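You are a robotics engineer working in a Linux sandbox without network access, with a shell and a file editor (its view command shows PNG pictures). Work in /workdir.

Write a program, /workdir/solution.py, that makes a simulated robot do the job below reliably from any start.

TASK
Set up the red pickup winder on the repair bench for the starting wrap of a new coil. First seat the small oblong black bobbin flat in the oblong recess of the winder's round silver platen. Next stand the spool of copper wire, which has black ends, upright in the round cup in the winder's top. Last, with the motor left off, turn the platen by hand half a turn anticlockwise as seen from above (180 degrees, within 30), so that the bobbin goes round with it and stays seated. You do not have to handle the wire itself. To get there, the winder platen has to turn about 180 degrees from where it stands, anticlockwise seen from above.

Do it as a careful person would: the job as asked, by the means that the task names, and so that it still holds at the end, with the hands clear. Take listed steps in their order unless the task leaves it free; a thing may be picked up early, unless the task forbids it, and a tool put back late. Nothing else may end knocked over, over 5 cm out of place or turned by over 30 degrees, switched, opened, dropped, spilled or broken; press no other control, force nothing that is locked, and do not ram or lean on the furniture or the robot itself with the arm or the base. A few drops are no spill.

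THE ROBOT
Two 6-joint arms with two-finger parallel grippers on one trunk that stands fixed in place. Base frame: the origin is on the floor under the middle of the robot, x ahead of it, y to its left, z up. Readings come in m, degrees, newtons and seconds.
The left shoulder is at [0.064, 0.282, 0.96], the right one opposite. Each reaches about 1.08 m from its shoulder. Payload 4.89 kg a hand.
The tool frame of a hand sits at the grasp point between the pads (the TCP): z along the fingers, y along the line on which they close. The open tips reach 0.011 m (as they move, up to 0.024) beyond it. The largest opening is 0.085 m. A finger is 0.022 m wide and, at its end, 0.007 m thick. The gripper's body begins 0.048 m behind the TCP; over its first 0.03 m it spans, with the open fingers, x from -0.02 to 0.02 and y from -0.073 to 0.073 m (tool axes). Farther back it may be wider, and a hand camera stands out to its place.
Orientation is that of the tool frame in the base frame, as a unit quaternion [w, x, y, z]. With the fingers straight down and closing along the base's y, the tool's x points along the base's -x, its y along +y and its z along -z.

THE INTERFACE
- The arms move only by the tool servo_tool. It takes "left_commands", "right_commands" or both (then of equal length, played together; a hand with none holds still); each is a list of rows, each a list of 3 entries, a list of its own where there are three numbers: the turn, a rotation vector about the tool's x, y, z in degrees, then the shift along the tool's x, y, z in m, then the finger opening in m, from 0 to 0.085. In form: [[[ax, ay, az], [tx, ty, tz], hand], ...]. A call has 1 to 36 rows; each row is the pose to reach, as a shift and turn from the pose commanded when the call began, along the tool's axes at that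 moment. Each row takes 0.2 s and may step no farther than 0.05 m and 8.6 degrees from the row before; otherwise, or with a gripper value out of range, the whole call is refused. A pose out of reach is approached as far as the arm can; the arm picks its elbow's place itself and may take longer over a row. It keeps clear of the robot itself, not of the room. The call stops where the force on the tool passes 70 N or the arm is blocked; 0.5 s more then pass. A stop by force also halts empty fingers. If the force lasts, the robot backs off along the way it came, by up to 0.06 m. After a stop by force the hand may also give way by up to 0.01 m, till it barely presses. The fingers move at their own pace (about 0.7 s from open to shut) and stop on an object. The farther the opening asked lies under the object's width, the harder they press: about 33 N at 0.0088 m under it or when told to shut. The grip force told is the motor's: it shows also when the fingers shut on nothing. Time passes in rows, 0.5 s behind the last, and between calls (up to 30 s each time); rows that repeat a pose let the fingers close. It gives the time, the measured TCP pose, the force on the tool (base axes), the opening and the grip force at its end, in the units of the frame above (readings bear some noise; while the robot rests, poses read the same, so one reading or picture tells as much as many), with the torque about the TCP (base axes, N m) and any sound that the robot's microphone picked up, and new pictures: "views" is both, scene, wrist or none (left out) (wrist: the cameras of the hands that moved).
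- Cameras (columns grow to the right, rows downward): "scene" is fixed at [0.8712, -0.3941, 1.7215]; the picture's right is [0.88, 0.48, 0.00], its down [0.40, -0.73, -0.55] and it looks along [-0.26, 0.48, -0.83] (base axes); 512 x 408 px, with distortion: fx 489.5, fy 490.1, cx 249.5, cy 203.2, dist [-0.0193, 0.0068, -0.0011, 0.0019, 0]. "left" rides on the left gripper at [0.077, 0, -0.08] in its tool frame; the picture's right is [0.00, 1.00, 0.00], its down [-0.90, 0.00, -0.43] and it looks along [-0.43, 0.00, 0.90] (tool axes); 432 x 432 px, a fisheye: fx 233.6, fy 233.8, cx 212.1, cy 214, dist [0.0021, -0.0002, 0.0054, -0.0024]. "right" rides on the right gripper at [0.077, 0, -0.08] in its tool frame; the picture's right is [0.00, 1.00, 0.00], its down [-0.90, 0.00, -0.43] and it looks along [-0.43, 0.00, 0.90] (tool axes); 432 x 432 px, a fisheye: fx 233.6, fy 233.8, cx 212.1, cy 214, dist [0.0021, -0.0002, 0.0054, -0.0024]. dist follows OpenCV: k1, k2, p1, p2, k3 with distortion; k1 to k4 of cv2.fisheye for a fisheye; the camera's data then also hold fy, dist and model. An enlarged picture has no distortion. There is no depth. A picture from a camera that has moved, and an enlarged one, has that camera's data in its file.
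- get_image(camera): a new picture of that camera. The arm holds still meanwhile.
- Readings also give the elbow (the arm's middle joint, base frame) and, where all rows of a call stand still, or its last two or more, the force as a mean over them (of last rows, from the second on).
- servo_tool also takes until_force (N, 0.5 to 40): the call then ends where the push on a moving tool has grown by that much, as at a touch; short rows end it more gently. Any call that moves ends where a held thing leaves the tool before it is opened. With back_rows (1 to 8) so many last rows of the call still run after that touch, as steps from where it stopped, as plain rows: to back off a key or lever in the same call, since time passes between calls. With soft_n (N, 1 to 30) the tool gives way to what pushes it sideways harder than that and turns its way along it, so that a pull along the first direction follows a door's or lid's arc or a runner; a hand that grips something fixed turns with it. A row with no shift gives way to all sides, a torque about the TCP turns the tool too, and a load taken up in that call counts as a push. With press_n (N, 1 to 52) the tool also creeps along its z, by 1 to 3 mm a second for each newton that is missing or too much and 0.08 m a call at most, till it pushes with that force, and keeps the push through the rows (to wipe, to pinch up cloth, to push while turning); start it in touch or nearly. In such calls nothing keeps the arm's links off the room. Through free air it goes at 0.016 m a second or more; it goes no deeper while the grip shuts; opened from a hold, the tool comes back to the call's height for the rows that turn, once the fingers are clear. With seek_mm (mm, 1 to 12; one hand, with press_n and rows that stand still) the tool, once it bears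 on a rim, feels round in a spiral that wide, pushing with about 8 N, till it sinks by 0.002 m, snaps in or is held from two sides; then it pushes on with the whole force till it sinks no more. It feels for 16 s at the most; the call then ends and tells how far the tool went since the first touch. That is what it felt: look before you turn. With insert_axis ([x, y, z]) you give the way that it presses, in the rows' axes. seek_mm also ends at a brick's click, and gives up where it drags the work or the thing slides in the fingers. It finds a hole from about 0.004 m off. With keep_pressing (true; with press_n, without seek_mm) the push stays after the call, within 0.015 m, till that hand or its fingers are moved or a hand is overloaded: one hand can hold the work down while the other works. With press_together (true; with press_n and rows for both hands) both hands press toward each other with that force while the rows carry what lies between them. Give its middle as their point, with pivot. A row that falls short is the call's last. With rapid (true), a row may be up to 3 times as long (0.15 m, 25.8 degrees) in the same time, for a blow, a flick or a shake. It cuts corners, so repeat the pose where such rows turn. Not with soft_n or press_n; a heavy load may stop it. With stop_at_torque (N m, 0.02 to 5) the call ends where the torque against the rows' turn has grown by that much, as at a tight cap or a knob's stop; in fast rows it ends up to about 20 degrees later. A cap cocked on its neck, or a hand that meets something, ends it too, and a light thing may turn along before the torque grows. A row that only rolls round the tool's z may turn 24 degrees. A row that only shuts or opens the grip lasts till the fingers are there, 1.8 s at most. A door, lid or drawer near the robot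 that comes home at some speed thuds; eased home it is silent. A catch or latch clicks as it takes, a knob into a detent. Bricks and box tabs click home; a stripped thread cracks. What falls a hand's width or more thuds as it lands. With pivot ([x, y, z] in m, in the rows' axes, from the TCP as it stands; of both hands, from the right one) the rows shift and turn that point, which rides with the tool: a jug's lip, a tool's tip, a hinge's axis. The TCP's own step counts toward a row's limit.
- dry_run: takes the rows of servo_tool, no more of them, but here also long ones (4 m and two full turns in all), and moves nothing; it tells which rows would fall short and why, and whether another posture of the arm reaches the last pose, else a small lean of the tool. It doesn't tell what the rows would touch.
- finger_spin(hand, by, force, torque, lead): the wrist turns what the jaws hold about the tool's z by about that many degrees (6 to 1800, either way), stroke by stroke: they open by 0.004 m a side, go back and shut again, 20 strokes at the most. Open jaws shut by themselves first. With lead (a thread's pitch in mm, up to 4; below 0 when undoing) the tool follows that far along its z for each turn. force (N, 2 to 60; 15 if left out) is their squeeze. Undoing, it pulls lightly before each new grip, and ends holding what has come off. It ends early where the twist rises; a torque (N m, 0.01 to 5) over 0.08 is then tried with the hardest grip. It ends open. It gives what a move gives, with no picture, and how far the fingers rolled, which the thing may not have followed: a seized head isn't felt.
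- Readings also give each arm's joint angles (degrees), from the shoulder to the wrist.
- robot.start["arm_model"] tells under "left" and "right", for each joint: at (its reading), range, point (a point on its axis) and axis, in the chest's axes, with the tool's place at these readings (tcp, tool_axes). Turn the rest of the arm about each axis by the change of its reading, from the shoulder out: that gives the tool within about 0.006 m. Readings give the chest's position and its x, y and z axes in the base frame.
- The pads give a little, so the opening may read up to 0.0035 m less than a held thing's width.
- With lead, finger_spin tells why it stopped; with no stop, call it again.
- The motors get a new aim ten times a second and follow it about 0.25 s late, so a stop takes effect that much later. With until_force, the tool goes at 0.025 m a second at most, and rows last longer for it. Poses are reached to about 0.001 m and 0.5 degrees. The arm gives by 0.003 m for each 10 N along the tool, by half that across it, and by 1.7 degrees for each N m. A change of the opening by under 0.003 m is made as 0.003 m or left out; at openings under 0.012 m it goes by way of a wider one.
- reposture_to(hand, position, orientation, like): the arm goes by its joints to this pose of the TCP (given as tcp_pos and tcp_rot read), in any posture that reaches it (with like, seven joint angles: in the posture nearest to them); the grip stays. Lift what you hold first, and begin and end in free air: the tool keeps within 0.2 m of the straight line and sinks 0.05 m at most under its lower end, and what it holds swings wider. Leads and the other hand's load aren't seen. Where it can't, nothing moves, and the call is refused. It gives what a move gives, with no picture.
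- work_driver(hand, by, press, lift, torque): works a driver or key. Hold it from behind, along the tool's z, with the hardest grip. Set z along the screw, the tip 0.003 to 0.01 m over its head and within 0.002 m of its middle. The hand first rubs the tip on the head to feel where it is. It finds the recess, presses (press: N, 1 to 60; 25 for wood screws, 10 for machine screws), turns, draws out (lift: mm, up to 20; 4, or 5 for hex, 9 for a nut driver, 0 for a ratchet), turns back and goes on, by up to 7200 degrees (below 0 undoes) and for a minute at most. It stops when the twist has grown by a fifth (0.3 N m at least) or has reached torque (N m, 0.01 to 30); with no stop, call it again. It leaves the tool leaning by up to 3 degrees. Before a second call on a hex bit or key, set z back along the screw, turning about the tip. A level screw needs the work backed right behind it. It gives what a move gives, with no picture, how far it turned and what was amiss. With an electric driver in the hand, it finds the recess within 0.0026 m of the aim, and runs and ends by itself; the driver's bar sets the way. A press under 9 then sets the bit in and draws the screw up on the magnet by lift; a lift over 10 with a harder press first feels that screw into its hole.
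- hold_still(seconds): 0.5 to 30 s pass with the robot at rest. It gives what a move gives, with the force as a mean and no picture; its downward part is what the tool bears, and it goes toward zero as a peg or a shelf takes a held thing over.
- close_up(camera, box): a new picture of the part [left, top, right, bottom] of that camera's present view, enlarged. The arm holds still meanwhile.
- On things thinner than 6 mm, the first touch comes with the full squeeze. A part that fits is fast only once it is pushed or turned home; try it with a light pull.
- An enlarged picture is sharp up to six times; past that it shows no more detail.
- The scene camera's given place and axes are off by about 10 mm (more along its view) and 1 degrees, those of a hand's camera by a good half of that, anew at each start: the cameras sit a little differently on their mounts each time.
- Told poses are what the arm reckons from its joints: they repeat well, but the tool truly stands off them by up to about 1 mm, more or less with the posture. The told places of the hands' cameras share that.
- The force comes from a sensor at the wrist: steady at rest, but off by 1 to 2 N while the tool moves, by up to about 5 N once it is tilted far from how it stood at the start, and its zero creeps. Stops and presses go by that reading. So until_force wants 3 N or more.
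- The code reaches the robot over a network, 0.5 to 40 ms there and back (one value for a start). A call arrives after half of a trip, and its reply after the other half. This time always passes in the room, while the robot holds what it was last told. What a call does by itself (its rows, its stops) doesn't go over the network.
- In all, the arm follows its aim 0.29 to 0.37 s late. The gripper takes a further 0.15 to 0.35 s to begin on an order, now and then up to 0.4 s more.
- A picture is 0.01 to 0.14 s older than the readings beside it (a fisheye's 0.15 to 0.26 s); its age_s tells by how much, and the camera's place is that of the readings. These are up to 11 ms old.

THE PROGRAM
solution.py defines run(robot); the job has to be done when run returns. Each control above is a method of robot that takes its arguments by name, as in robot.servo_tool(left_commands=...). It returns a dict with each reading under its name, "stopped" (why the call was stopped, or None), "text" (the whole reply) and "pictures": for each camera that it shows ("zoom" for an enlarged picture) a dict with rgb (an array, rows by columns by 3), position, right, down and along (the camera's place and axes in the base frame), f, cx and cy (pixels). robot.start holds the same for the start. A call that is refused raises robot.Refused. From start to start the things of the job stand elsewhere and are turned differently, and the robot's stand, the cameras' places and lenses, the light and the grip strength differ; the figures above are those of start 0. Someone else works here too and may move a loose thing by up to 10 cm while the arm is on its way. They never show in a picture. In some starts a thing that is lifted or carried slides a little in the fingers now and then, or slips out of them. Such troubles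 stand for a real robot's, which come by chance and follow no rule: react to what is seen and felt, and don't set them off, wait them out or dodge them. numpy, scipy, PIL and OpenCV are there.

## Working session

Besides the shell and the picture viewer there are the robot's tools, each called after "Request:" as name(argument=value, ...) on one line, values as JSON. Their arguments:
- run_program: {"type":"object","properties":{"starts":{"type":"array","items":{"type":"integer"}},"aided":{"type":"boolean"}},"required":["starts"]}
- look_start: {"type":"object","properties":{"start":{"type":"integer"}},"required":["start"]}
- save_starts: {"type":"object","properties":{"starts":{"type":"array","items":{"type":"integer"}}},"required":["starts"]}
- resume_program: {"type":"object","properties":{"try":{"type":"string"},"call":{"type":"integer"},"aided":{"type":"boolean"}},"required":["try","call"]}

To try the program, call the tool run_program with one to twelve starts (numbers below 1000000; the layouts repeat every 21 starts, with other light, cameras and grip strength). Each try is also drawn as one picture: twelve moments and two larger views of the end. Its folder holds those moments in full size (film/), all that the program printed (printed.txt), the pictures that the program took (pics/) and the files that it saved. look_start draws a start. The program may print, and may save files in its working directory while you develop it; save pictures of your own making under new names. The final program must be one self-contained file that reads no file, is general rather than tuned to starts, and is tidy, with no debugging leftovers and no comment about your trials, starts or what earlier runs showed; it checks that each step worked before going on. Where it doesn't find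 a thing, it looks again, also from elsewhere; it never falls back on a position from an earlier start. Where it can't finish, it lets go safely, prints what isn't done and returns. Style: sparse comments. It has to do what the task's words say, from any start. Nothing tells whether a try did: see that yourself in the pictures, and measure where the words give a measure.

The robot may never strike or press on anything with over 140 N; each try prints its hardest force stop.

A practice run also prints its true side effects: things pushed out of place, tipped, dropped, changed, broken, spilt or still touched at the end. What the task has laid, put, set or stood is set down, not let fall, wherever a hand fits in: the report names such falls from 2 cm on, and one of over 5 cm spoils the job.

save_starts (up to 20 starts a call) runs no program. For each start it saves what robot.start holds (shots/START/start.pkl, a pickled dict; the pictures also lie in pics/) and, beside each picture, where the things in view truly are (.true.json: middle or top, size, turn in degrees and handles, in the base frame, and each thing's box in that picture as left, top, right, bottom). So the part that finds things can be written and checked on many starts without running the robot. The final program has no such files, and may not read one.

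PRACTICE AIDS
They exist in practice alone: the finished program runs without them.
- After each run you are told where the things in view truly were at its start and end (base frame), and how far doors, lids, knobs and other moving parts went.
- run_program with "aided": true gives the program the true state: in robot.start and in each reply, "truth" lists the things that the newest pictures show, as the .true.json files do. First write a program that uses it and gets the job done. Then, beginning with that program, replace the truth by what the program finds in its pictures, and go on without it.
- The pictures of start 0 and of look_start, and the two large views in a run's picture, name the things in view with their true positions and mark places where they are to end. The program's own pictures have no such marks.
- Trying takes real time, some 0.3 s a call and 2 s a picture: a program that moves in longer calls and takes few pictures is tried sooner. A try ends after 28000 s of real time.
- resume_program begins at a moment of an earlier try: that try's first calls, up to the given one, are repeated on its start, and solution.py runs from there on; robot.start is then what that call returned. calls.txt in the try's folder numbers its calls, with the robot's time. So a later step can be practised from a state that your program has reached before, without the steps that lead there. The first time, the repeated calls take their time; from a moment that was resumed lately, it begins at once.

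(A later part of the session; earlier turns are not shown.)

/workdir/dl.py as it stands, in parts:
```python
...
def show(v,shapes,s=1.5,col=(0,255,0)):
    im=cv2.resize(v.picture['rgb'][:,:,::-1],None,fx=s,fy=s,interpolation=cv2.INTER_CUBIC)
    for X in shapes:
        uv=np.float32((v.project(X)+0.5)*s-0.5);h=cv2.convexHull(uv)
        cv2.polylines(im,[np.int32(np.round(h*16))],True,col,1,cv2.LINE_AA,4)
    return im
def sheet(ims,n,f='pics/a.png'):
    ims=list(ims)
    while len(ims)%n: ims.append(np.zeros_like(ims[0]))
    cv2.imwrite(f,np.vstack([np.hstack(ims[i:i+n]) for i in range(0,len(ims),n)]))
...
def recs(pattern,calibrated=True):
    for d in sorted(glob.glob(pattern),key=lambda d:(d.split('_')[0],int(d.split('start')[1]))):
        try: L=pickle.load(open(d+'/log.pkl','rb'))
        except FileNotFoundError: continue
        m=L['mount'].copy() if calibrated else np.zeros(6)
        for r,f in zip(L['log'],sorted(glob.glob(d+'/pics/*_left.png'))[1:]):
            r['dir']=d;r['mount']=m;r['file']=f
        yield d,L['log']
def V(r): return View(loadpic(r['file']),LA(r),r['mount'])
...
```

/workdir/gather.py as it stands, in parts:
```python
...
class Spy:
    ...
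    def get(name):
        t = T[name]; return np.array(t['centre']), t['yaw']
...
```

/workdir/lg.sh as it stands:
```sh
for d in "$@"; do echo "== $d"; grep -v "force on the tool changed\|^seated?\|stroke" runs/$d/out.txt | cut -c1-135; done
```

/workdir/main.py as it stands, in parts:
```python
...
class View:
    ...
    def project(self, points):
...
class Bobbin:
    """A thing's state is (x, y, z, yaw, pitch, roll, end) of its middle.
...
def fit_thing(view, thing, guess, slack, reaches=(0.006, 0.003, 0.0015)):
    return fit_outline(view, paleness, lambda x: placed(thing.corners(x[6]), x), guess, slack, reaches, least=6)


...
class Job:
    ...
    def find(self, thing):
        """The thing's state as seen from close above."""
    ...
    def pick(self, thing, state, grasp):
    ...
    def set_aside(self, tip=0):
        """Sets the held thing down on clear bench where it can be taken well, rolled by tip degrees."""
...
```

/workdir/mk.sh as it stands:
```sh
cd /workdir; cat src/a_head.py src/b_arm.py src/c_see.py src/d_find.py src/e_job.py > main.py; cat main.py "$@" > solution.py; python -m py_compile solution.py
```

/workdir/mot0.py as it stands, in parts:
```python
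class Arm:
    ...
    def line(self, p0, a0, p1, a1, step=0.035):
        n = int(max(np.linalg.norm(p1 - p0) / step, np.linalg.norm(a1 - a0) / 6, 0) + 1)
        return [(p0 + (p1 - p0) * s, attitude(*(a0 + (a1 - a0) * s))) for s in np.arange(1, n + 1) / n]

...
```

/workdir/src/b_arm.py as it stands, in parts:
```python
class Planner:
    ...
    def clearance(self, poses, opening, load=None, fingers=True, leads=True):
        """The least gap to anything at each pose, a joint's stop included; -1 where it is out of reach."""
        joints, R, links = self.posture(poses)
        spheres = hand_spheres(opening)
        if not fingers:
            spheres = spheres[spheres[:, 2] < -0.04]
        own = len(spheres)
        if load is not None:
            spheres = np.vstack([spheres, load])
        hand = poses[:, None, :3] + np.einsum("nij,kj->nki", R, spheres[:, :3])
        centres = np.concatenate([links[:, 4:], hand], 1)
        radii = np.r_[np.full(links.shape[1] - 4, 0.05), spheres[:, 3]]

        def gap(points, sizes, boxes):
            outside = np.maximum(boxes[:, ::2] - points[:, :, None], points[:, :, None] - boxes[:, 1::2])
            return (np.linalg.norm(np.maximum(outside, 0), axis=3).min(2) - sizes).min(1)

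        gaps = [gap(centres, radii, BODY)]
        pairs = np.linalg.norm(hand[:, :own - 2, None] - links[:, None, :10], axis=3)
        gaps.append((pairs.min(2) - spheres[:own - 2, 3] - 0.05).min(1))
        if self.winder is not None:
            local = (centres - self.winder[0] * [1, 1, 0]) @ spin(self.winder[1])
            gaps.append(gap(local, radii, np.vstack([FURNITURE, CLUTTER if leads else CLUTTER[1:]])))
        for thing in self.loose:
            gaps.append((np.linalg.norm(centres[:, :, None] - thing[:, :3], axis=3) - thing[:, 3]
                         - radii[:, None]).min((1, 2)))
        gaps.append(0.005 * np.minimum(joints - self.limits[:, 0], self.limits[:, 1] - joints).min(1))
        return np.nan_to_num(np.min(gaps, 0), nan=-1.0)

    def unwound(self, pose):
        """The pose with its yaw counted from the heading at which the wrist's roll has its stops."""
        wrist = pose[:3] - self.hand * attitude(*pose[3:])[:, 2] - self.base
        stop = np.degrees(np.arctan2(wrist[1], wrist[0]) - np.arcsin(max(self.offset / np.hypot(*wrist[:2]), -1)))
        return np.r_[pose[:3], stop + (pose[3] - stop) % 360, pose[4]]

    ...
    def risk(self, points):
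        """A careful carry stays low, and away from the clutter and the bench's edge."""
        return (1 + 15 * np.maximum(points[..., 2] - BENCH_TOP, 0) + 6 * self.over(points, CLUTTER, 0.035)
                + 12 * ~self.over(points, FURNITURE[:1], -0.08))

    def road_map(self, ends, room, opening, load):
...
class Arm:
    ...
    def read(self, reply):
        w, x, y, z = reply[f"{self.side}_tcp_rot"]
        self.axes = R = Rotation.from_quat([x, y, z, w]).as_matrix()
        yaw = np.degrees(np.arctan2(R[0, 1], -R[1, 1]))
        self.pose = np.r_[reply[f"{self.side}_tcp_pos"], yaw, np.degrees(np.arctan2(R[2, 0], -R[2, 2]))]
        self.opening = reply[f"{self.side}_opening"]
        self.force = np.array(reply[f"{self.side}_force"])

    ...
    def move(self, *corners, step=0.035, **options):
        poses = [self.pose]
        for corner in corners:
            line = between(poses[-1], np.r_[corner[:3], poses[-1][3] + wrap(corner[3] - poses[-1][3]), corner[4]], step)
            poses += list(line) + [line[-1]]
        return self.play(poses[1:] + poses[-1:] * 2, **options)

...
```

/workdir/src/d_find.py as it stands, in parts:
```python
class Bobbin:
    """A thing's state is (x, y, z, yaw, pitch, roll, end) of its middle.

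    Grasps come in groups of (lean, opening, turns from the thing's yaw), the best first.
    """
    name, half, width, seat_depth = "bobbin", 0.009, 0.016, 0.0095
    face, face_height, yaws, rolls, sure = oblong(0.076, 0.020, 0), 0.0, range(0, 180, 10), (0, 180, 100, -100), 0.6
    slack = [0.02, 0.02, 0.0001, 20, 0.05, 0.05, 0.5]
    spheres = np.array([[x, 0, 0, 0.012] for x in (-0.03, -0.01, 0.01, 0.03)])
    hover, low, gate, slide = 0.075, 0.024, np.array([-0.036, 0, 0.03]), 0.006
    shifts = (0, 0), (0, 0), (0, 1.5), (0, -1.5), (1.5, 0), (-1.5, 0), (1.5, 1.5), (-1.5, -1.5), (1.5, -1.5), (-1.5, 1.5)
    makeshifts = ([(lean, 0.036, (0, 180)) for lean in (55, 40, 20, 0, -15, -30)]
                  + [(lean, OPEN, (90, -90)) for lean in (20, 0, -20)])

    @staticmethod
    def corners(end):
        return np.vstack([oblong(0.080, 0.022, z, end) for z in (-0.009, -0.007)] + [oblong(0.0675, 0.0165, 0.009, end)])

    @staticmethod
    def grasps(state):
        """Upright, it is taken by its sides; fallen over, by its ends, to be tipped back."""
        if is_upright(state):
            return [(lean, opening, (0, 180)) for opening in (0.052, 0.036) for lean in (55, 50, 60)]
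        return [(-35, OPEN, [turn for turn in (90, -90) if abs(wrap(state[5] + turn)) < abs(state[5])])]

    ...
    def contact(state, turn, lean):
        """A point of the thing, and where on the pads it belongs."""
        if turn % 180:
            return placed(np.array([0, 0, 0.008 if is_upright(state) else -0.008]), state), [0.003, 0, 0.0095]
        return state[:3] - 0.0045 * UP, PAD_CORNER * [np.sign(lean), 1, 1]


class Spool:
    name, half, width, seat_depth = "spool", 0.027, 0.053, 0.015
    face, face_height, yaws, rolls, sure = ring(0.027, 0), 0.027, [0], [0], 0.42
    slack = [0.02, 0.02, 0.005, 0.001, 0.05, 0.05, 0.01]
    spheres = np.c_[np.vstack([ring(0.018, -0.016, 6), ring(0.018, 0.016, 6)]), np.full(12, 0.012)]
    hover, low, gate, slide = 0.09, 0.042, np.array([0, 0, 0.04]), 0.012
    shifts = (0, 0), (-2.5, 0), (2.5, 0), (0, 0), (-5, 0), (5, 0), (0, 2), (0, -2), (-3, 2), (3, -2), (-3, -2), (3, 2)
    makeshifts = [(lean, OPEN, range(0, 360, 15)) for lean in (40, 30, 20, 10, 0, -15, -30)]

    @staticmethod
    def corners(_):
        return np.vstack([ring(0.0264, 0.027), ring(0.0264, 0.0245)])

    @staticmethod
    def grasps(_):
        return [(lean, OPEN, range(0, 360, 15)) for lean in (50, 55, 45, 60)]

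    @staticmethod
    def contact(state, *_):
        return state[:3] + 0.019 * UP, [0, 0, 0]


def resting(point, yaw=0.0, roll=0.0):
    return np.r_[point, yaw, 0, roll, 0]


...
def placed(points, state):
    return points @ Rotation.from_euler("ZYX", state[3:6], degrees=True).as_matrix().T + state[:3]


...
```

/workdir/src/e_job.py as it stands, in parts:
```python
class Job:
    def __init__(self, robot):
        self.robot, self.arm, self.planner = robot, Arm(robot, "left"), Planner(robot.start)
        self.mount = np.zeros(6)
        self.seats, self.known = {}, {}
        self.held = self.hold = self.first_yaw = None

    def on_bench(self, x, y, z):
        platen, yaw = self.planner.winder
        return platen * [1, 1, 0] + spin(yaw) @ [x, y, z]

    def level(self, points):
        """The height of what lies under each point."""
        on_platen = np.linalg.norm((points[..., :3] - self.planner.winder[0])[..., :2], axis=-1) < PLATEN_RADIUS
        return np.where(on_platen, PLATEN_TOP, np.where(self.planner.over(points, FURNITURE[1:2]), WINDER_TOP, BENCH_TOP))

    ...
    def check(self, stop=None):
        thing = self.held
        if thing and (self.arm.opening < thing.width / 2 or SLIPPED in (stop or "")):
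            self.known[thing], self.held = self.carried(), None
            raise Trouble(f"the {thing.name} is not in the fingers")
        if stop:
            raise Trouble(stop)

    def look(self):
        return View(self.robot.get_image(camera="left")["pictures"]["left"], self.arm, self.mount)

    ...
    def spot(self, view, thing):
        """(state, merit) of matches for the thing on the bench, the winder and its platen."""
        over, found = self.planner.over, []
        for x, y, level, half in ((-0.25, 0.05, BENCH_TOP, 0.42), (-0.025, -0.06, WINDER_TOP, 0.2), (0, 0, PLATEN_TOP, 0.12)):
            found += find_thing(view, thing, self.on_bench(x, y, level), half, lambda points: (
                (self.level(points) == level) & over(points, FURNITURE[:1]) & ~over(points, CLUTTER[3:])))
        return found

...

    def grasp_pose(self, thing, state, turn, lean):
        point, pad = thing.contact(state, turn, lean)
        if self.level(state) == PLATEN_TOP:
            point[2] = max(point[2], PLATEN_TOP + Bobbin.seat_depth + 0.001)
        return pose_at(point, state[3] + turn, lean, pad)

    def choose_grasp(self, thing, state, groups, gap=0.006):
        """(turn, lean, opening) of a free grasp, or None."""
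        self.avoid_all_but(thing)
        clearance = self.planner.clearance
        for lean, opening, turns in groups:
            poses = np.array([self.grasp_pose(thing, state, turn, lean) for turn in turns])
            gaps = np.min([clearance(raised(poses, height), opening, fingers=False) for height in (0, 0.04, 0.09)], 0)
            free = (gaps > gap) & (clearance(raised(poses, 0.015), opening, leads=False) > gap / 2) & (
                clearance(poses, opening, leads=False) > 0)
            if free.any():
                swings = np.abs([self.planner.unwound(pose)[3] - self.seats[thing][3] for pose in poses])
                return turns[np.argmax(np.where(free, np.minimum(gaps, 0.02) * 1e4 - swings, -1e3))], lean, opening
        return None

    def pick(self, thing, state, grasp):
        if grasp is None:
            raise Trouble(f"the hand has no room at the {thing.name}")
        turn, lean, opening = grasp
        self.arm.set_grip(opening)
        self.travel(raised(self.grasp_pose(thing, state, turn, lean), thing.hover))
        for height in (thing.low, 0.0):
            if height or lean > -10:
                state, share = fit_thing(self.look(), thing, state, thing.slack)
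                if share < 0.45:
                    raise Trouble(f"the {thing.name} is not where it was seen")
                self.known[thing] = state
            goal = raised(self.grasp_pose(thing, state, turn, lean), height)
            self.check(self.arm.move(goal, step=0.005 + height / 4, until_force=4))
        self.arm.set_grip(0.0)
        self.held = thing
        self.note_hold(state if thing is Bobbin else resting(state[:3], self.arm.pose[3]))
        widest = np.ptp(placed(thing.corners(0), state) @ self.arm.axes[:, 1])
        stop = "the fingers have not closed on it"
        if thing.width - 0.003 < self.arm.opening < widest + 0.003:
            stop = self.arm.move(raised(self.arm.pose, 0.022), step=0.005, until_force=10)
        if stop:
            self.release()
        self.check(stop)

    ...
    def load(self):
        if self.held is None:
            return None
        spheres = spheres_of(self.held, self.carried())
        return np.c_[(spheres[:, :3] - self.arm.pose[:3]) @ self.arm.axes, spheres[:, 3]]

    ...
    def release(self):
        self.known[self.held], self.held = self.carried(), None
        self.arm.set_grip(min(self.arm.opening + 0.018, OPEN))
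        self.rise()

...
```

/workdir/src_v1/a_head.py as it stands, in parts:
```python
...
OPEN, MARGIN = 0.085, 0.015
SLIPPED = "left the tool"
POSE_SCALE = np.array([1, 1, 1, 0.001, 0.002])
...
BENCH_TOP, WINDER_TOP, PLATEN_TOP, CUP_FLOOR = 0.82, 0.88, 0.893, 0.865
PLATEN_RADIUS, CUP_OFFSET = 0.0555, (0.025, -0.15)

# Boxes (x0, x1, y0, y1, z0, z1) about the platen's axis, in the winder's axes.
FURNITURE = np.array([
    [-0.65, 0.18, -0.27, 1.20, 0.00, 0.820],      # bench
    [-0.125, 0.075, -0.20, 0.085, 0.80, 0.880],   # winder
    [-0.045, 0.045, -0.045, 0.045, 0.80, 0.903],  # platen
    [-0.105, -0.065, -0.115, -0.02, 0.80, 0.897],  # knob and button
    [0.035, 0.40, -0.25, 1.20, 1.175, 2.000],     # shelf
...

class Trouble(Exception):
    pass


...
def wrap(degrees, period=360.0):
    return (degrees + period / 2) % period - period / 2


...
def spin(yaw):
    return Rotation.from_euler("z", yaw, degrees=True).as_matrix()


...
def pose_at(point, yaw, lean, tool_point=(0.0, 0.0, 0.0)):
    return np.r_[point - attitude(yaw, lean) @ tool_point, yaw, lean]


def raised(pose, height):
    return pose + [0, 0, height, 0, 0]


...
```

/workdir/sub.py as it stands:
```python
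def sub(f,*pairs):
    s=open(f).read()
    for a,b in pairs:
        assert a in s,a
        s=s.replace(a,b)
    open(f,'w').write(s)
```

View /workdir/pics/a.png

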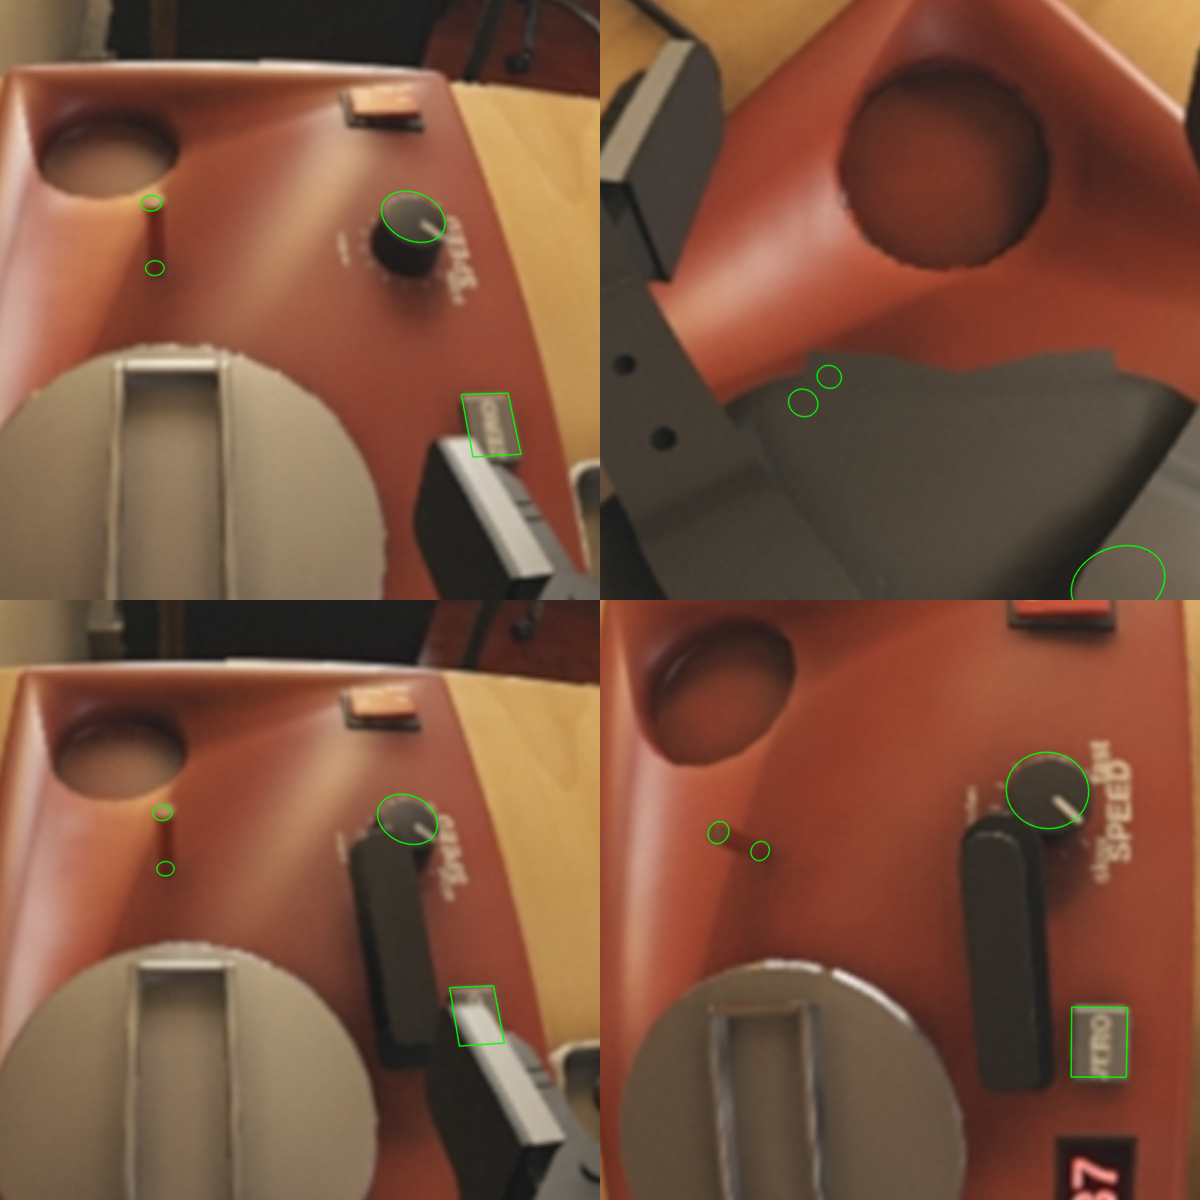

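```bash
cd /workdir; python - <<'E'
from sub import sub
s=open('src/a_head.py').read()
a=s.index('# Boxes (x0'); b=s.index('class Trouble')
s=s[:a]+'''# Boxes (x0, x1, y0, y1, z0, z1, rounding added in x and y) about the platen's axis, in the winder's axes.
BENCH = np.array([[-0.65, 0.18, -0.27, 1.20, 0, BENCH_TOP, 0]])
WINDER = np.array([[-0.125, 0.075, -0.20, 0.085, 0, WINDER_TOP, 0]])
LEADS = np.array([[-0.37, -0.30, -0.12, 0.36, 0, 0.834, 0]])
FITTINGS = np.array([
    [-0.105, -0.07, -0.185, -0.155, 0, 0.893, 0],    # run switch
    [-0.08, -0.08, -0.10, -0.10, 0, 0.897, 0.012],   # speed knob
    [-0.104, -0.086, -0.04, -0.02, 0, 0.888, 0],     # reset button
    [0.005, 0.005, -0.09, -0.09, 0, 0.915, 0.004],   # wire guide
])
CLUTTER = np.array([
    [-0.255, -0.155, -0.04, 0.16, 0, 0.906, 0],      # tray of valves
    [-0.30, -0.16, 0.17, 0.36, 0, 0.900, 0],         # small testers
    [-0.10, 0.08, 0.10, 0.35, 0, 0.905, 0],          # valve tester
    [-0.45, 0.18, 0.36, 1.20, 0, 0.980, 0],          # tall instruments
])
ROOM = np.vstack([
    BENCH, WINDER, FITTINGS, CLUTTER,
    [0, 0, 0, 0, 0, PLATEN_TOP, PLATEN_RADIUS],      # platen
    [-0.016, 0.016, -0.045, 0.045, 0, 0.903, 0],     # rim of the recess
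    [0.035, 0.40, -0.25, 1.20, 1.175, 2, 0],         # shelf
    [0.035, 0.40, -0.25, -0.225, 1.13, 2, 0],        # shelf side
    [0.20, 0.60, -2.00, 2.00, 0, 3, 0],              # wall
    [-0.39, -0.28, -0.90, -0.42, 0, 1.09, 0],        # microphone stand
])
# The same in the base frame: beam, mast, left shoulder and the parked right arm.
BODY = np.array([
    [-0.30, 0.19, -0.70, 0.70, 0.00, 0.85, 0],
    [-0.30, 0.09, -0.08, 0.08, 0.00, 2.00, 0],
    [-0.10, 0.16, 0.20, 0.52, 0.00, 1.04, 0],
    [-0.30, 0.16, -0.60, -0.20, 0.00, 1.50, 0],
    [0.00, 0.42, -0.60, -0.34, 1.20, 1.70, 0],
])


'''+s[b:]
open('src/a_head.py','w').write(s)
sub('src/b_arm.py',
("""            outside = np.maximum(boxes[:, ::2] - points[:, :, None], points[:, :, None] - boxes[:, 1::2])
            return (np.linalg.norm(np.maximum(outside, 0), axis=3).min(2) - sizes).min(1)
""","""            points = points[:, :, None]
            outside = np.maximum(np.maximum(boxes[:, 0:6:2] - points, points - boxes[:, 1:6:2]), 0)
            aside = np.maximum(np.linalg.norm(outside[..., :2], axis=3) - boxes[:, 6], 0)
            return (np.hypot(aside, outside[..., 2]).min(2) - sizes).min(1)
"""),
("np.vstack([FURNITURE, CLUTTER if leads else CLUTTER[1:]])","np.vstack([ROOM, LEADS]) if leads else ROOM"),
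("""        return (1 + 15 * np.maximum(points[..., 2] - BENCH_TOP, 0) + 6 * self.over(points, CLUTTER, 0.035)
                + 12 * ~self.over(points, FURNITURE[:1], -0.08))
""","""        awkward = self.over(points, np.vstack([LEADS, FITTINGS[::3], CLUTTER]), 0.035)
        for thing in self.loose:
            awkward |= np.linalg.norm(points[..., :2] - thing[:, :2].mean(0), axis=-1) < 0.07
        return 1 + 15 * np.maximum(points[..., 2] - BENCH_TOP, 0) + 6 * awkward + 12 * ~self.over(points, BENCH, -0.08)
"""),
("A careful carry stays low, and away from the clutter and the bench's edge.","A careful carry stays low, and away from other things and the bench's edge."))
sub('src/d_find.py',
("Grasps come in groups of (lean, opening, turns from the thing's yaw), the best first.","Grasps come in groups of (lean, opening, turns from the thing's yaw, offsets along it), the best first."),
("""    makeshifts = ([(lean, 0.036, (0, 180)) for lean in (55, 40, 20, 0, -15, -30)]
                  + [(lean, OPEN, (90, -90)) for lean in (20, 0, -20)])
""","""    makeshifts = ([(lean, opening, (0, 180), offsets) for opening in (0.036, 0.029)
                   for offsets in ((0, 0.012, -0.012), (0.024, -0.024)) for lean in (55, 40, 20, 0, -15, -30)]
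                  + [(lean, OPEN, (90, -90), [0]) for lean in (20, 0, -20, 40)])
"""),
("[(lean, opening, (0, 180)) for opening in (0.052, 0.036)","[(lean, opening, (0, 180), [0]) for opening in (0.052, 0.036)"),
("if abs(wrap(state[5] + turn)) < abs(state[5])])]","if abs(wrap(state[5] + turn)) < abs(state[5])], [0])]"),
("range(0, 360, 15)) for lean in (40","range(0, 360, 15), [0]) for lean in (40"),
("range(0, 360, 15)) for lean in (50","range(0, 360, 15), [0]) for lean in (50"))
sub('src/e_job.py',
("self.seats, self.known = {}, {}","self.seats, self.known, self.blocked = {}, {}, [np.zeros(5)]"),
("FURNITURE[1:2]","WINDER"),("over(points, FURNITURE[:1]) & ~over(points, CLUTTER[3:])","over(points, BENCH) & ~over(points, CLUTTER)"),
("""    def grasp_pose(self, thing, state, turn, lean):
        point, pad = thing.contact(state, turn, lean)
""","""    def grasp_pose(self, thing, state, turn, offset, lean):
        point, pad = thing.contact(state, turn, lean)
        point += spin(state[3]) @ [offset, 0, 0]
"""),
("return pose_at(point, state[3] + turn, lean, pad)","return self.planner.unwound(pose_at(point, state[3] + turn, lean, pad))"),
('''        """(turn, lean, opening) of a free grasp, or None."""''','''        """(turn, offset, lean, opening) of a free grasp unlike those that were blocked, or None."""'''),
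("""        for lean, opening, turns in groups:
            poses = np.array([self.grasp_pose(thing, state, turn, lean) for turn in turns])
            gaps = np.min([clearance(raised(poses, height), opening, fingers=False) for height in (0, 0.04, 0.09)], 0)
            free = (gaps > gap) & (clearance(raised(poses, 0.015), opening, leads=False) > gap / 2) & (
                clearance(poses, opening, leads=False) > 0)
            if free.any():
                swings = np.abs([self.planner.unwound(pose)[3] - self.seats[thing][3] for pose in poses])
                return turns[np.argmax(np.where(free, np.minimum(gaps, 0.02) * 1e4 - swings, -1e3))], lean, opening
""","""        for lean, opening, turns, offsets in groups:
            ways = list(itertools.product(turns, offsets))
            poses = np.array([self.grasp_pose(thing, state, *way, lean) for way in ways])
            body = np.min([clearance(raised(poses, height), opening, fingers=False) for height in (0, 0.04, 0.09)], 0)
            tips, over = (clearance(raised(poses, height), opening, leads=False) for height in (0, 0.015))
            untried = cdist(poses * POSE_SCALE, self.blocked * POSE_SCALE).min(1) > 0.018
            free = (body > gap) & (over > gap / 2) & (tips > 0) & untried
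            merit = 1e4 * np.minimum([body, tips], 0.02).sum(0) - np.abs(poses[:, 3] - self.seats[thing][3])
            if free.any():
                return *ways[np.argmax(np.where(free, merit, -1e3))], lean, opening
"""),
("""        turn, lean, opening = grasp
""","""        *way, lean, opening = grasp
"""),
("self.grasp_pose(thing, state, turn, lean), thing.hover","self.grasp_pose(thing, state, *way, lean), thing.hover"),
("""            goal = raised(self.grasp_pose(thing, state, turn, lean), height)
            self.check(self.arm.move(goal, step=0.005 + height / 4, until_force=4))
""","""            goal = self.grasp_pose(thing, state, *way, lean)
            if self.arm.move(raised(goal, height), step=0.005 + height / 4, until_force=4):
                self.blocked.append(goal)
                raise Trouble(f"the hand is blocked on its way to the {thing.name}")
"""),
("""        if stop:
            self.release()
        self.check(stop)
""","""        if stop:
            self.blocked += [] if SLIPPED in stop else [goal]
            self.release()
        self.check(stop)
"""))
E
sh mk.sh; cat > t17.py <<'E'
from dl import *
import sys,collections,time
class R: pass
r=R(); r.start=pickle.load(open('shots/0/start.pkl','rb'))
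rng=np.random.default_rng(0)
im=np.full((1000,1500,3),255,np.uint8)
def px(p,k): return (int((0.1-p[1])*1500)+750*k+100,int((0.1-p[0])*1500)+50)
for k,thing in enumerate((Bobbin,Spool)):
    for b in np.vstack([ROOM[:12],LEADS]):
        cv2.rectangle(im,px([b[0]-b[6],b[2]-b[6]],k),px([b[1]+b[6],min(b[3]+b[6],0.16)],k),(150,150,150))
    C=collections.Counter();n=0
    while n<260:
        j=Job(r);j.planner.winder=np.array([rng.choice([.85,.9,.95]),rng.choice([.025,.075,.125]),PLATEN_TOP]),0.
        j.seats={Bobbin:resting(j.on_bench(0,0,0.902),270),Spool:resting(j.on_bench(*CUP_OFFSET,0.892),315)}
        if thing is Spool: j.known[Bobbin]=j.seats[Bobbin]
        p=j.on_bench(rng.uniform(-0.3,0.05),rng.uniform(-0.24,0.06),0);lv=float(j.level(p));p[2]=lv+thing.half
        st=resting(p,rng.uniform(0,360)*(thing is Bobbin))
        if thing is Bobbin and lv==PLATEN_TOP: st[2]+=0.0095*(abs(p-j.planner.winder[0])[0]<0.03)
        c=placed(thing.corners(0),st);c=np.vstack([c,(c+st[:3])/2])-j.planner.winder[0]*[1,1,0];c[:,2]=st[2]-thing.half+0.001
        B=ROOM;o=np.maximum(np.maximum(B[:,0:6:2]-c[:,None],c[:,None]-B[:,1:6:2]),0)
        if (np.hypot(np.maximum(np.linalg.norm(o[...,:2],axis=2)-B[:,6],0),o[...,2])<=0).any(): continue
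        n+=1
        g=j.choose_grasp(thing,st,thing.grasps(st));kind='good'
        if g is None:
            g=j.choose_grasp(thing,st,thing.makeshifts);kind='none' if g is None else 'make'
        C[lv,kind]+=1
        col={'good':(0,160,0),'make':(255,100,0),'none':(0,0,255)}[kind];q=p-j.planner.winder[0];d=spin(st[3])[:,0]*0.012
        cv2.line(im,px(q-d,k),px(q+d,k),col,2) if thing is Bobbin else cv2.circle(im,px(q,k),4,col,-1)
    print(thing.name,sorted(C.items()))
cv2.imwrite('pics/a.png',im[:720])
E
OMP_NUM_THREADS=1 python t17.py
```

```text
bobbin [((0.82, 'good'), 66), ((0.82, 'make'), 57), ((0.82, 'none'), 20), ((0.88, 'good'), 26), ((0.88, 'make'), 45), ((0.88, 'none'), 13), ((0.893, 'good'), 23), ((0.893, 'make'), 9), ((0.893, 'none'), 1)]
spool [((0.82, 'good'), 155), ((0.82, 'make'), 2), ((0.82, 'none'), 14), ((0.88, 'good'), 83), ((0.88, 'none'), 2), ((0.893, 'good'), 4)]
```

View /workdir/pics/a.png

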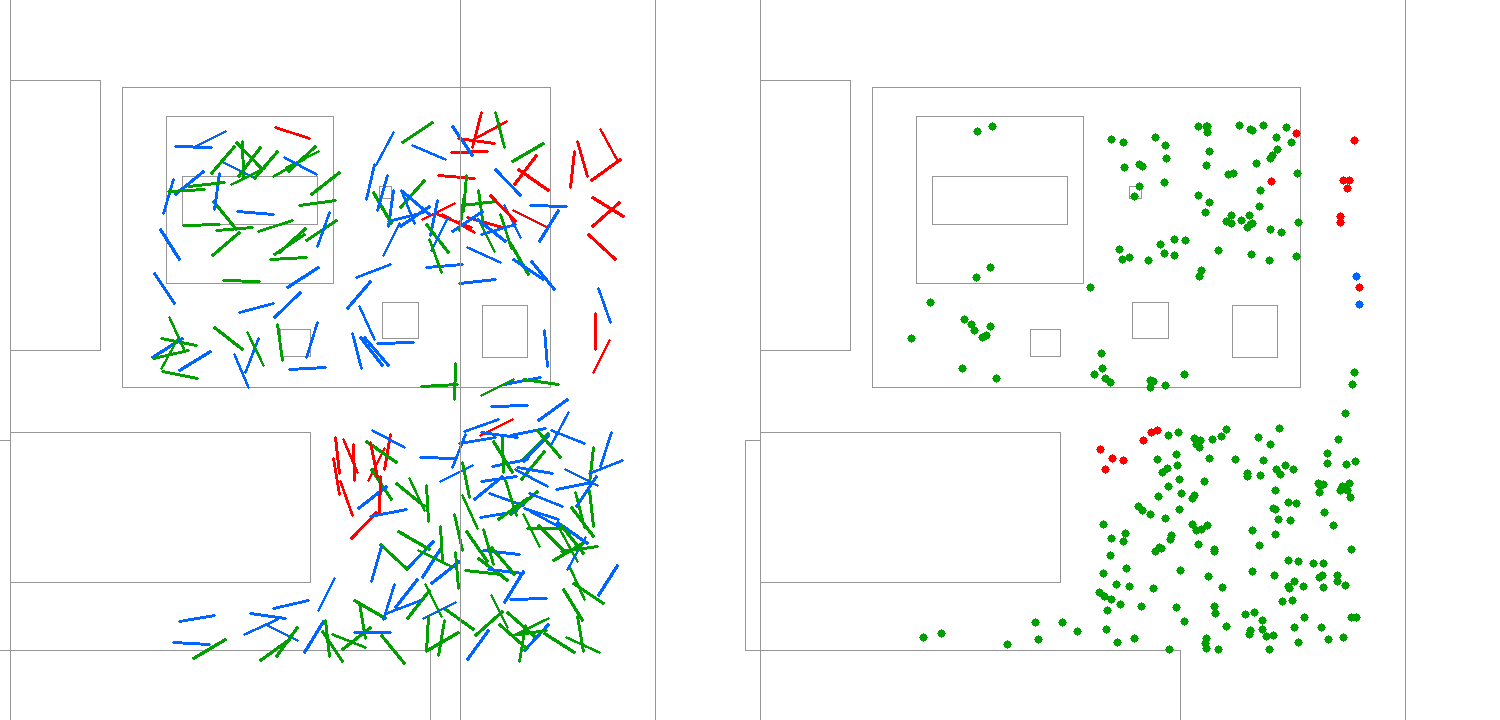

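```bash
cd /workdir; python - <<'E'
from sub import sub
sub('src/a_head.py',("""    [-0.255, -0.155, -0.04, 0.16, 0, 0.906, 0],      # tray of valves
""","""    [-0.255, -0.155, -0.04, 0.16, 0, 0.872, 0],      # tray of parts
    [-0.20, -0.16, 0.055, 0.16, 0, 0.906, 0],        # valves
"""))
E
cat > tip.py <<'E'

_survey = Job.survey
def survey(self):
    _survey(self)
    n = 1 + int(self.robot.start['left_tcp_pos'][0] * 1e4) % 2
    n = TIPS
    for k in range(n):
        st = self.find(Bobbin)
        turns = (90, -90) if k == 0 else [t for t in (90, -90) if abs(wrap(st[5] + t)) > 135]
        g = self.choose_grasp(Bobbin, st, [(-35, OPEN, turns, [0])])
        self.pick(Bobbin, st, g); self.set_aside(tip=90)
    print('TIPPED', n)
Job.survey = survey
Job.turn = lambda self: None
_put = Job.put
Job.put = lambda self, thing: _put(self, thing) if thing is Bobbin else None
TIPS = 2
E
sh mk.sh dev.py tip.py
```

```text
(no output)
```

Request:
run_program(starts=[1,14], aided=true)

```text
start 1: the program ran to its end; ended at 113 s after 47 calls; force stops 0; side effects: none; picture: runs/018_start1/film.png
truly, at the start (base frame, m): pickup bobbin middle [0.495, 0.109, 0.829], turned -105.0 degrees; winder platen recess top [0.95, 0.075, 0.893], turned -90.0 degrees; copper wire spool middle [0.711, -0.103, 0.847], turned -108.0 degrees; winder spool cup top [0.975, -0.075, 0.865], turned -90.0 degrees; winder platen middle [0.95, 0.075, 0.89], turned to -0.0 degrees (shut 0.0, open 360.0); cable tester test button middle [0.708, 0.282, 0.868], slid to -0.0 (shut 0.0, open 0.002); green patch cable middle [0.612, 0.289, 0.823]; rechargeable aa cell middle [0.721, 0.207, 0.848], turned -90.0 degrees; cable tester middle [0.73, 0.32, 0.842], turned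 -90.0 degrees; rechargeable aa cell middle [0.721, 0.171, 0.848], turned -90.0 degrees; yellow patch cable second jack middle [0.59, 0.16, 0.827], turned -1.0 degrees; yellow patch cable first jack middle [0.635, 0.16, 0.827], turned -1.0 degrees; green patch cable second jack middle [0.59, 0.41, 0.827], turned -179.0 degrees; green patch cable first jack middle [0.635, 0.41, 0.827], turned -1.0 degrees; alkaline aa cell middle [0.721, 0.135, 0.848], turned -90.0 degrees; el eighty-four valve middle [0.769, 0.178, 0.86], turned -90.0 degrees
truly, at the end (base frame, m): pickup bobbin middle [0.452, 0.162, 0.83], turned -135.0 degrees; winder platen recess top [0.95, 0.075, 0.893], turned -90.0 degrees; copper wire spool middle [0.711, -0.103, 0.847], turned -108.0 degrees; winder spool cup top [0.975, -0.075, 0.865], turned -90.0 degrees; winder platen middle [0.95, 0.075, 0.89], turned to -0.0 degrees (shut 0.0, open 360.0); yellow patch cable second jack middle [0.59, 0.16, 0.827], turned -1.0 degrees; yellow patch cable first jack middle [0.635, 0.16, 0.827], turned -1.0 degrees; yellow patch cable middle [0.612, 0.038, 0.823]; green patch cable middle [0.612, 0.289, 0.823]; alkaline aa cell middle [0.721, 0.135, 0.848], turned -90.0 degrees; rechargeable aa cell middle [0.721, 0.171, 0.848], turned -90.0 degrees; nine volt battery middle [0.721, 0.099, 0.846], turned -90.0 degrees; nine volt battery middle [0.721, 0.063, 0.846], turned -90.0 degrees; rechargeable aa cell middle [0.721, 0.207, 0.848], turned -90.0 degrees; cable tester test button middle [0.708, 0.282, 0.868], slid to -0.0 (shut 0.0, open 0.002); repair bench right drawer middle [0.494, 0.138, 0.696], slid to 0.0 (shut 0.0, open 0.352)
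truly, parts that move: winder platen turns from 0 (shut) to 360 (open) degrees: -0 at the start, -0 to -0 on the way, -0 at the end; cable tester test button slides from 0 (shut) to 2 (open) mm: -0 at the start, -0 to -0 on the way, -0 at the end; pickup winder reset button slides from 0 (shut) to 2 (open) mm: -0 at the start, -0 to -0 on the way, -0 at the end; pickup winder speed knob turns from 0 (shut) to 270 (open) degrees: 0 at the start, 0 to 0 on the way, 0 at the end; valve tester test button slides from 0 (shut) to 2 (open) mm: -0 at the start, -0 to -0 on the way, -0 at the end; pickup winder run switch turns from -7 (shut) to 7 (open) degrees: -7 at the start, -7 to -7 on the way, -7 at the end; valve tester needle turns from 0 (shut) to 84 (open) degrees: 0 at the start, 0 to 0 on the way, 0 at the end; repair bench right drawer slides from 0 (shut) to 352 (open) mm: 0 at the start, 0 to 0 on the way, 0 at the end

start 14: the program ran to its end; ended at 84 s after 41 calls; force stops 0; side effects: none; picture: runs/018_start14/film.png
truly, at the start (base frame, m): pickup bobbin middle [0.365, 0.025, 0.829], turned -159.0 degrees; winder platen recess top [0.9, 0.075, 0.893], turned -90.0 degrees; copper wire spool middle [0.525, -0.097, 0.847], turned -145.0 degrees; winder spool cup top [0.925, -0.075, 0.865], turned -90.0 degrees; winder platen middle [0.9, 0.075, 0.89], turned to -0.0 degrees (shut 0.0, open 360.0); cable tester test button middle [0.658, 0.282, 0.868], slid to -0.0 (shut 0.0, open 0.002); yellow patch cable second jack middle [0.54, 0.16, 0.827], turned -1.0 degrees; yellow patch cable first jack middle [0.585, 0.16, 0.827], turned -1.0 degrees; green patch cable middle [0.562, 0.289, 0.823]; rechargeable aa cell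 middle [0.671, 0.207, 0.848], turned -90.0 degrees; rechargeable aa cell middle [0.671, 0.171, 0.848], turned -90.0 degrees; alkaline aa cell middle [0.671, 0.135, 0.848], turned -90.0 degrees; nine volt battery middle [0.671, 0.099, 0.846], turned -90.0 degrees; el eighty-four valve middle [0.719, 0.178, 0.86], turned -90.0 degrees; six v six valve middle [0.719, 0.149, 0.865], turned -90.0 degrees; cable tester middle [0.68, 0.32, 0.842], turned -90.0 degrees
truly, at the end (base frame, m): pickup bobbin middle [0.37, -0.041, 0.83], turned 170.0 degrees; winder platen recess top [0.9, 0.075, 0.893], turned -90.0 degrees; copper wire spool middle [0.525, -0.097, 0.847], turned -145.0 degrees; winder platen middle [0.9, 0.075, 0.89], turned to -0.0 degrees (shut 0.0, open 360.0); yellow patch cable middle [0.562, 0.038, 0.823]; yellow patch cable second jack middle [0.54, 0.16, 0.827], turned -1.0 degrees; repair bench right drawer middle [0.444, 0.138, 0.696], slid to 0.0 (shut 0.0, open 0.352); yellow patch cable first jack middle [0.585, 0.16, 0.827], turned -1.0 degrees; nine volt battery middle [0.671, 0.063, 0.846], turned -90.0 degrees; nine volt battery middle [0.671, 0.099, 0.846], turned -90.0 degrees; alkaline aa cell middle [0.671, 0.135, 0.848], turned -90.0 degrees; rechargeable aa cell middle [0.671, 0.171, 0.848], turned -90.0 degrees; green patch cable middle [0.562, 0.289, 0.823]; parts tray middle [0.695, 0.135, 0.828], turned -90.0 degrees; wah inductor middle [0.719, 0.062, 0.835], turned -90.0 degrees; rechargeable aa cell middle [0.671, 0.207, 0.848], turned -90.0 degrees
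truly, parts that move: winder platen turns from 0 (shut) to 360 (open) degrees: -0 at the start, -0 to -0 on the way, -0 at the end; cable tester test button slides from 0 (shut) to 2 (open) mm: -0 at the start, -0 to -0 on the way, -0 at the end; pickup winder reset button slides from 0 (shut) to 2 (open) mm: -0 at the start, -0 to -0 on the way, -0 at the end; pickup winder speed knob turns from 0 (shut) to 270 (open) degrees: 0 at the start, 0 to 0 on the way, 0 at the end; pickup winder run switch turns from -7 (shut) to 7 (open) degrees: -7 at the start, -7 to -7 on the way, -7 at the end; valve tester test button slides from 0 (shut) to 2 (open) mm: -0 at the start, -0 to -0 on the way, -0 at the end; valve tester needle turns from 0 (shut) to 84 (open) degrees: 0 at the start, 0 to 0 on the way, 0 at the end; repair bench right drawer slides from 0 (shut) to 352 (open) mm: 0 at the start, 0 to 0 on the way, 0 at the end
```

```bash
cd /workdir; for s in 018_start1 018_start14; do sh lg.sh $s | head -40; done
```

```text
== 018_start1
[23] found spool roll -0 err [ 0.5 -0.9  1.4] dyaw 0.0 tilt 0 at [ 0.711 -0.103  0.847]
mount [ 3.6  2.1  5.3 -0.1  0.2  0.2] yaw 0.0 recess 270.5 [0.7 0.9] [ 0.4 -0.5] [-2.1 -0.2]
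[27] found bobbin roll -0 err [ 0.7 -1.   0. ] dyaw 0.5 tilt 0 at [0.495 0.109 0.829]
[34] picked bobbin (90, 0, -35, 0.085) 165.0 0.068
[36] touch: corner 815.6 bottom 826.8
[39] set aside
[41] spot bobbin 0.60
[45] found bobbin roll 100 err [ 0.1 -0.3 -4.9] dyaw 0.4 tilt 101 at [0.452 0.162 0.83 ]
Stopped: the hand has no room at the bobbin.
Not done: finding the things, seating the bobbin, standing the spool in its cup, turning the platen.
platen -0.0 calls 47
== 018_start14
[23] found spool roll 0 err [-0.4  1.   1. ] dyaw 0.0 tilt 0 at [ 0.525 -0.097  0.847]
mount [-4.3 -3.1  6.3  0.1 -0.3  0. ] yaw 0.3 recess 270.5 [-0.4  1.5] [-0.7  0.1] [-1.9  1.3]
[27] found bobbin roll -0 err [-0.3  1.  -0. ] dyaw 0.3 tilt 0 at [0.365 0.025 0.829]
[34] picked bobbin (-90, 0, -35, 0.085) -69.0 0.0676
[36] touch: corner 815.8 bottom 826.4
[39] set aside
[41] found bobbin roll -0 err [-3.6  1.8 -1. ] dyaw -0.1 tilt 101 at [ 0.37  -0.041  0.83 ]
Traceback (most recent call last):
  File "solution.py", line 1044, in run
    _run(spy)
    ~~~~^^^^^
  File "solution.py", line 979, in run
    steps[0][1]()
    ~~~~~~~~~~~^^
  File "solution.py", line 1059, in survey
    g = self.choose_grasp(Bobbin, st, [(-35, OPEN, turns, [0])])
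  File "solution.py", line 772, in choose_grasp
    body = np.min([clearance(raised(poses, height), opening, fingers=False) for height in (0, 0.04, 0.09)], 0)
                             ~~~~~~^^^^^^^^^^^^^^^
  File "solution.py", line 93, in raised
    return pose + [0, 0, height, 0, 0]
           ~~~~~^~~~~~~~~~~~~~~~~~~~~~
ValueError: operands could not be broadcast together with shapes (0,) (5,) 

platen -0.0 calls 41
```

```bash
cd /workdir; cat > t18.py <<'E'
from dl import *
import sys
ims=[]
for d,log in recs(sys.argv[1]):
    for r in log:
        t=r['truth'].get(B)
        if r['tag'] in('find','pick') and t and t['tilt']>30:
            v=V(r);c=np.array(t['centre']);out=[]
            for roll in (0,180,100,-100):
                st,sh=fit_thing(v,Bobbin,resting(c,t['yaw'],roll),np.r_[0.02,0.02,0.0001,Bobbin.slack[3:]])
                out.append(round(sh,2))
                im=show(v,[placed(Bobbin.corners(st[6]),st)],3) if roll else show(v,[],3);p=np.clip(np.int32(v.project(c)*3),170,432*3-170)
                ims.append(im[p[1]-170:p[1]+170,p[0]-170:p[0]+170])
            print(d,r['n'],r['tag'],t['tilt'],out)
sheet(ims[:16],4)
E
OMP_NUM_THREADS=1 python t18.py 'runs/018_*'
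```

```text
runs/018_start1 41 find 101 [np.float64(0.81), np.float64(0.84), np.float64(0.8), np.float64(0.91)]
runs/018_start1 45 find 101 [np.float64(0.79), np.float64(0.91), np.float64(0.78), np.float64(0.94)]
runs/018_start14 41 find 101 [np.float64(0.9), np.float64(0.9), np.float64(0.88), np.float64(0.79)]
```

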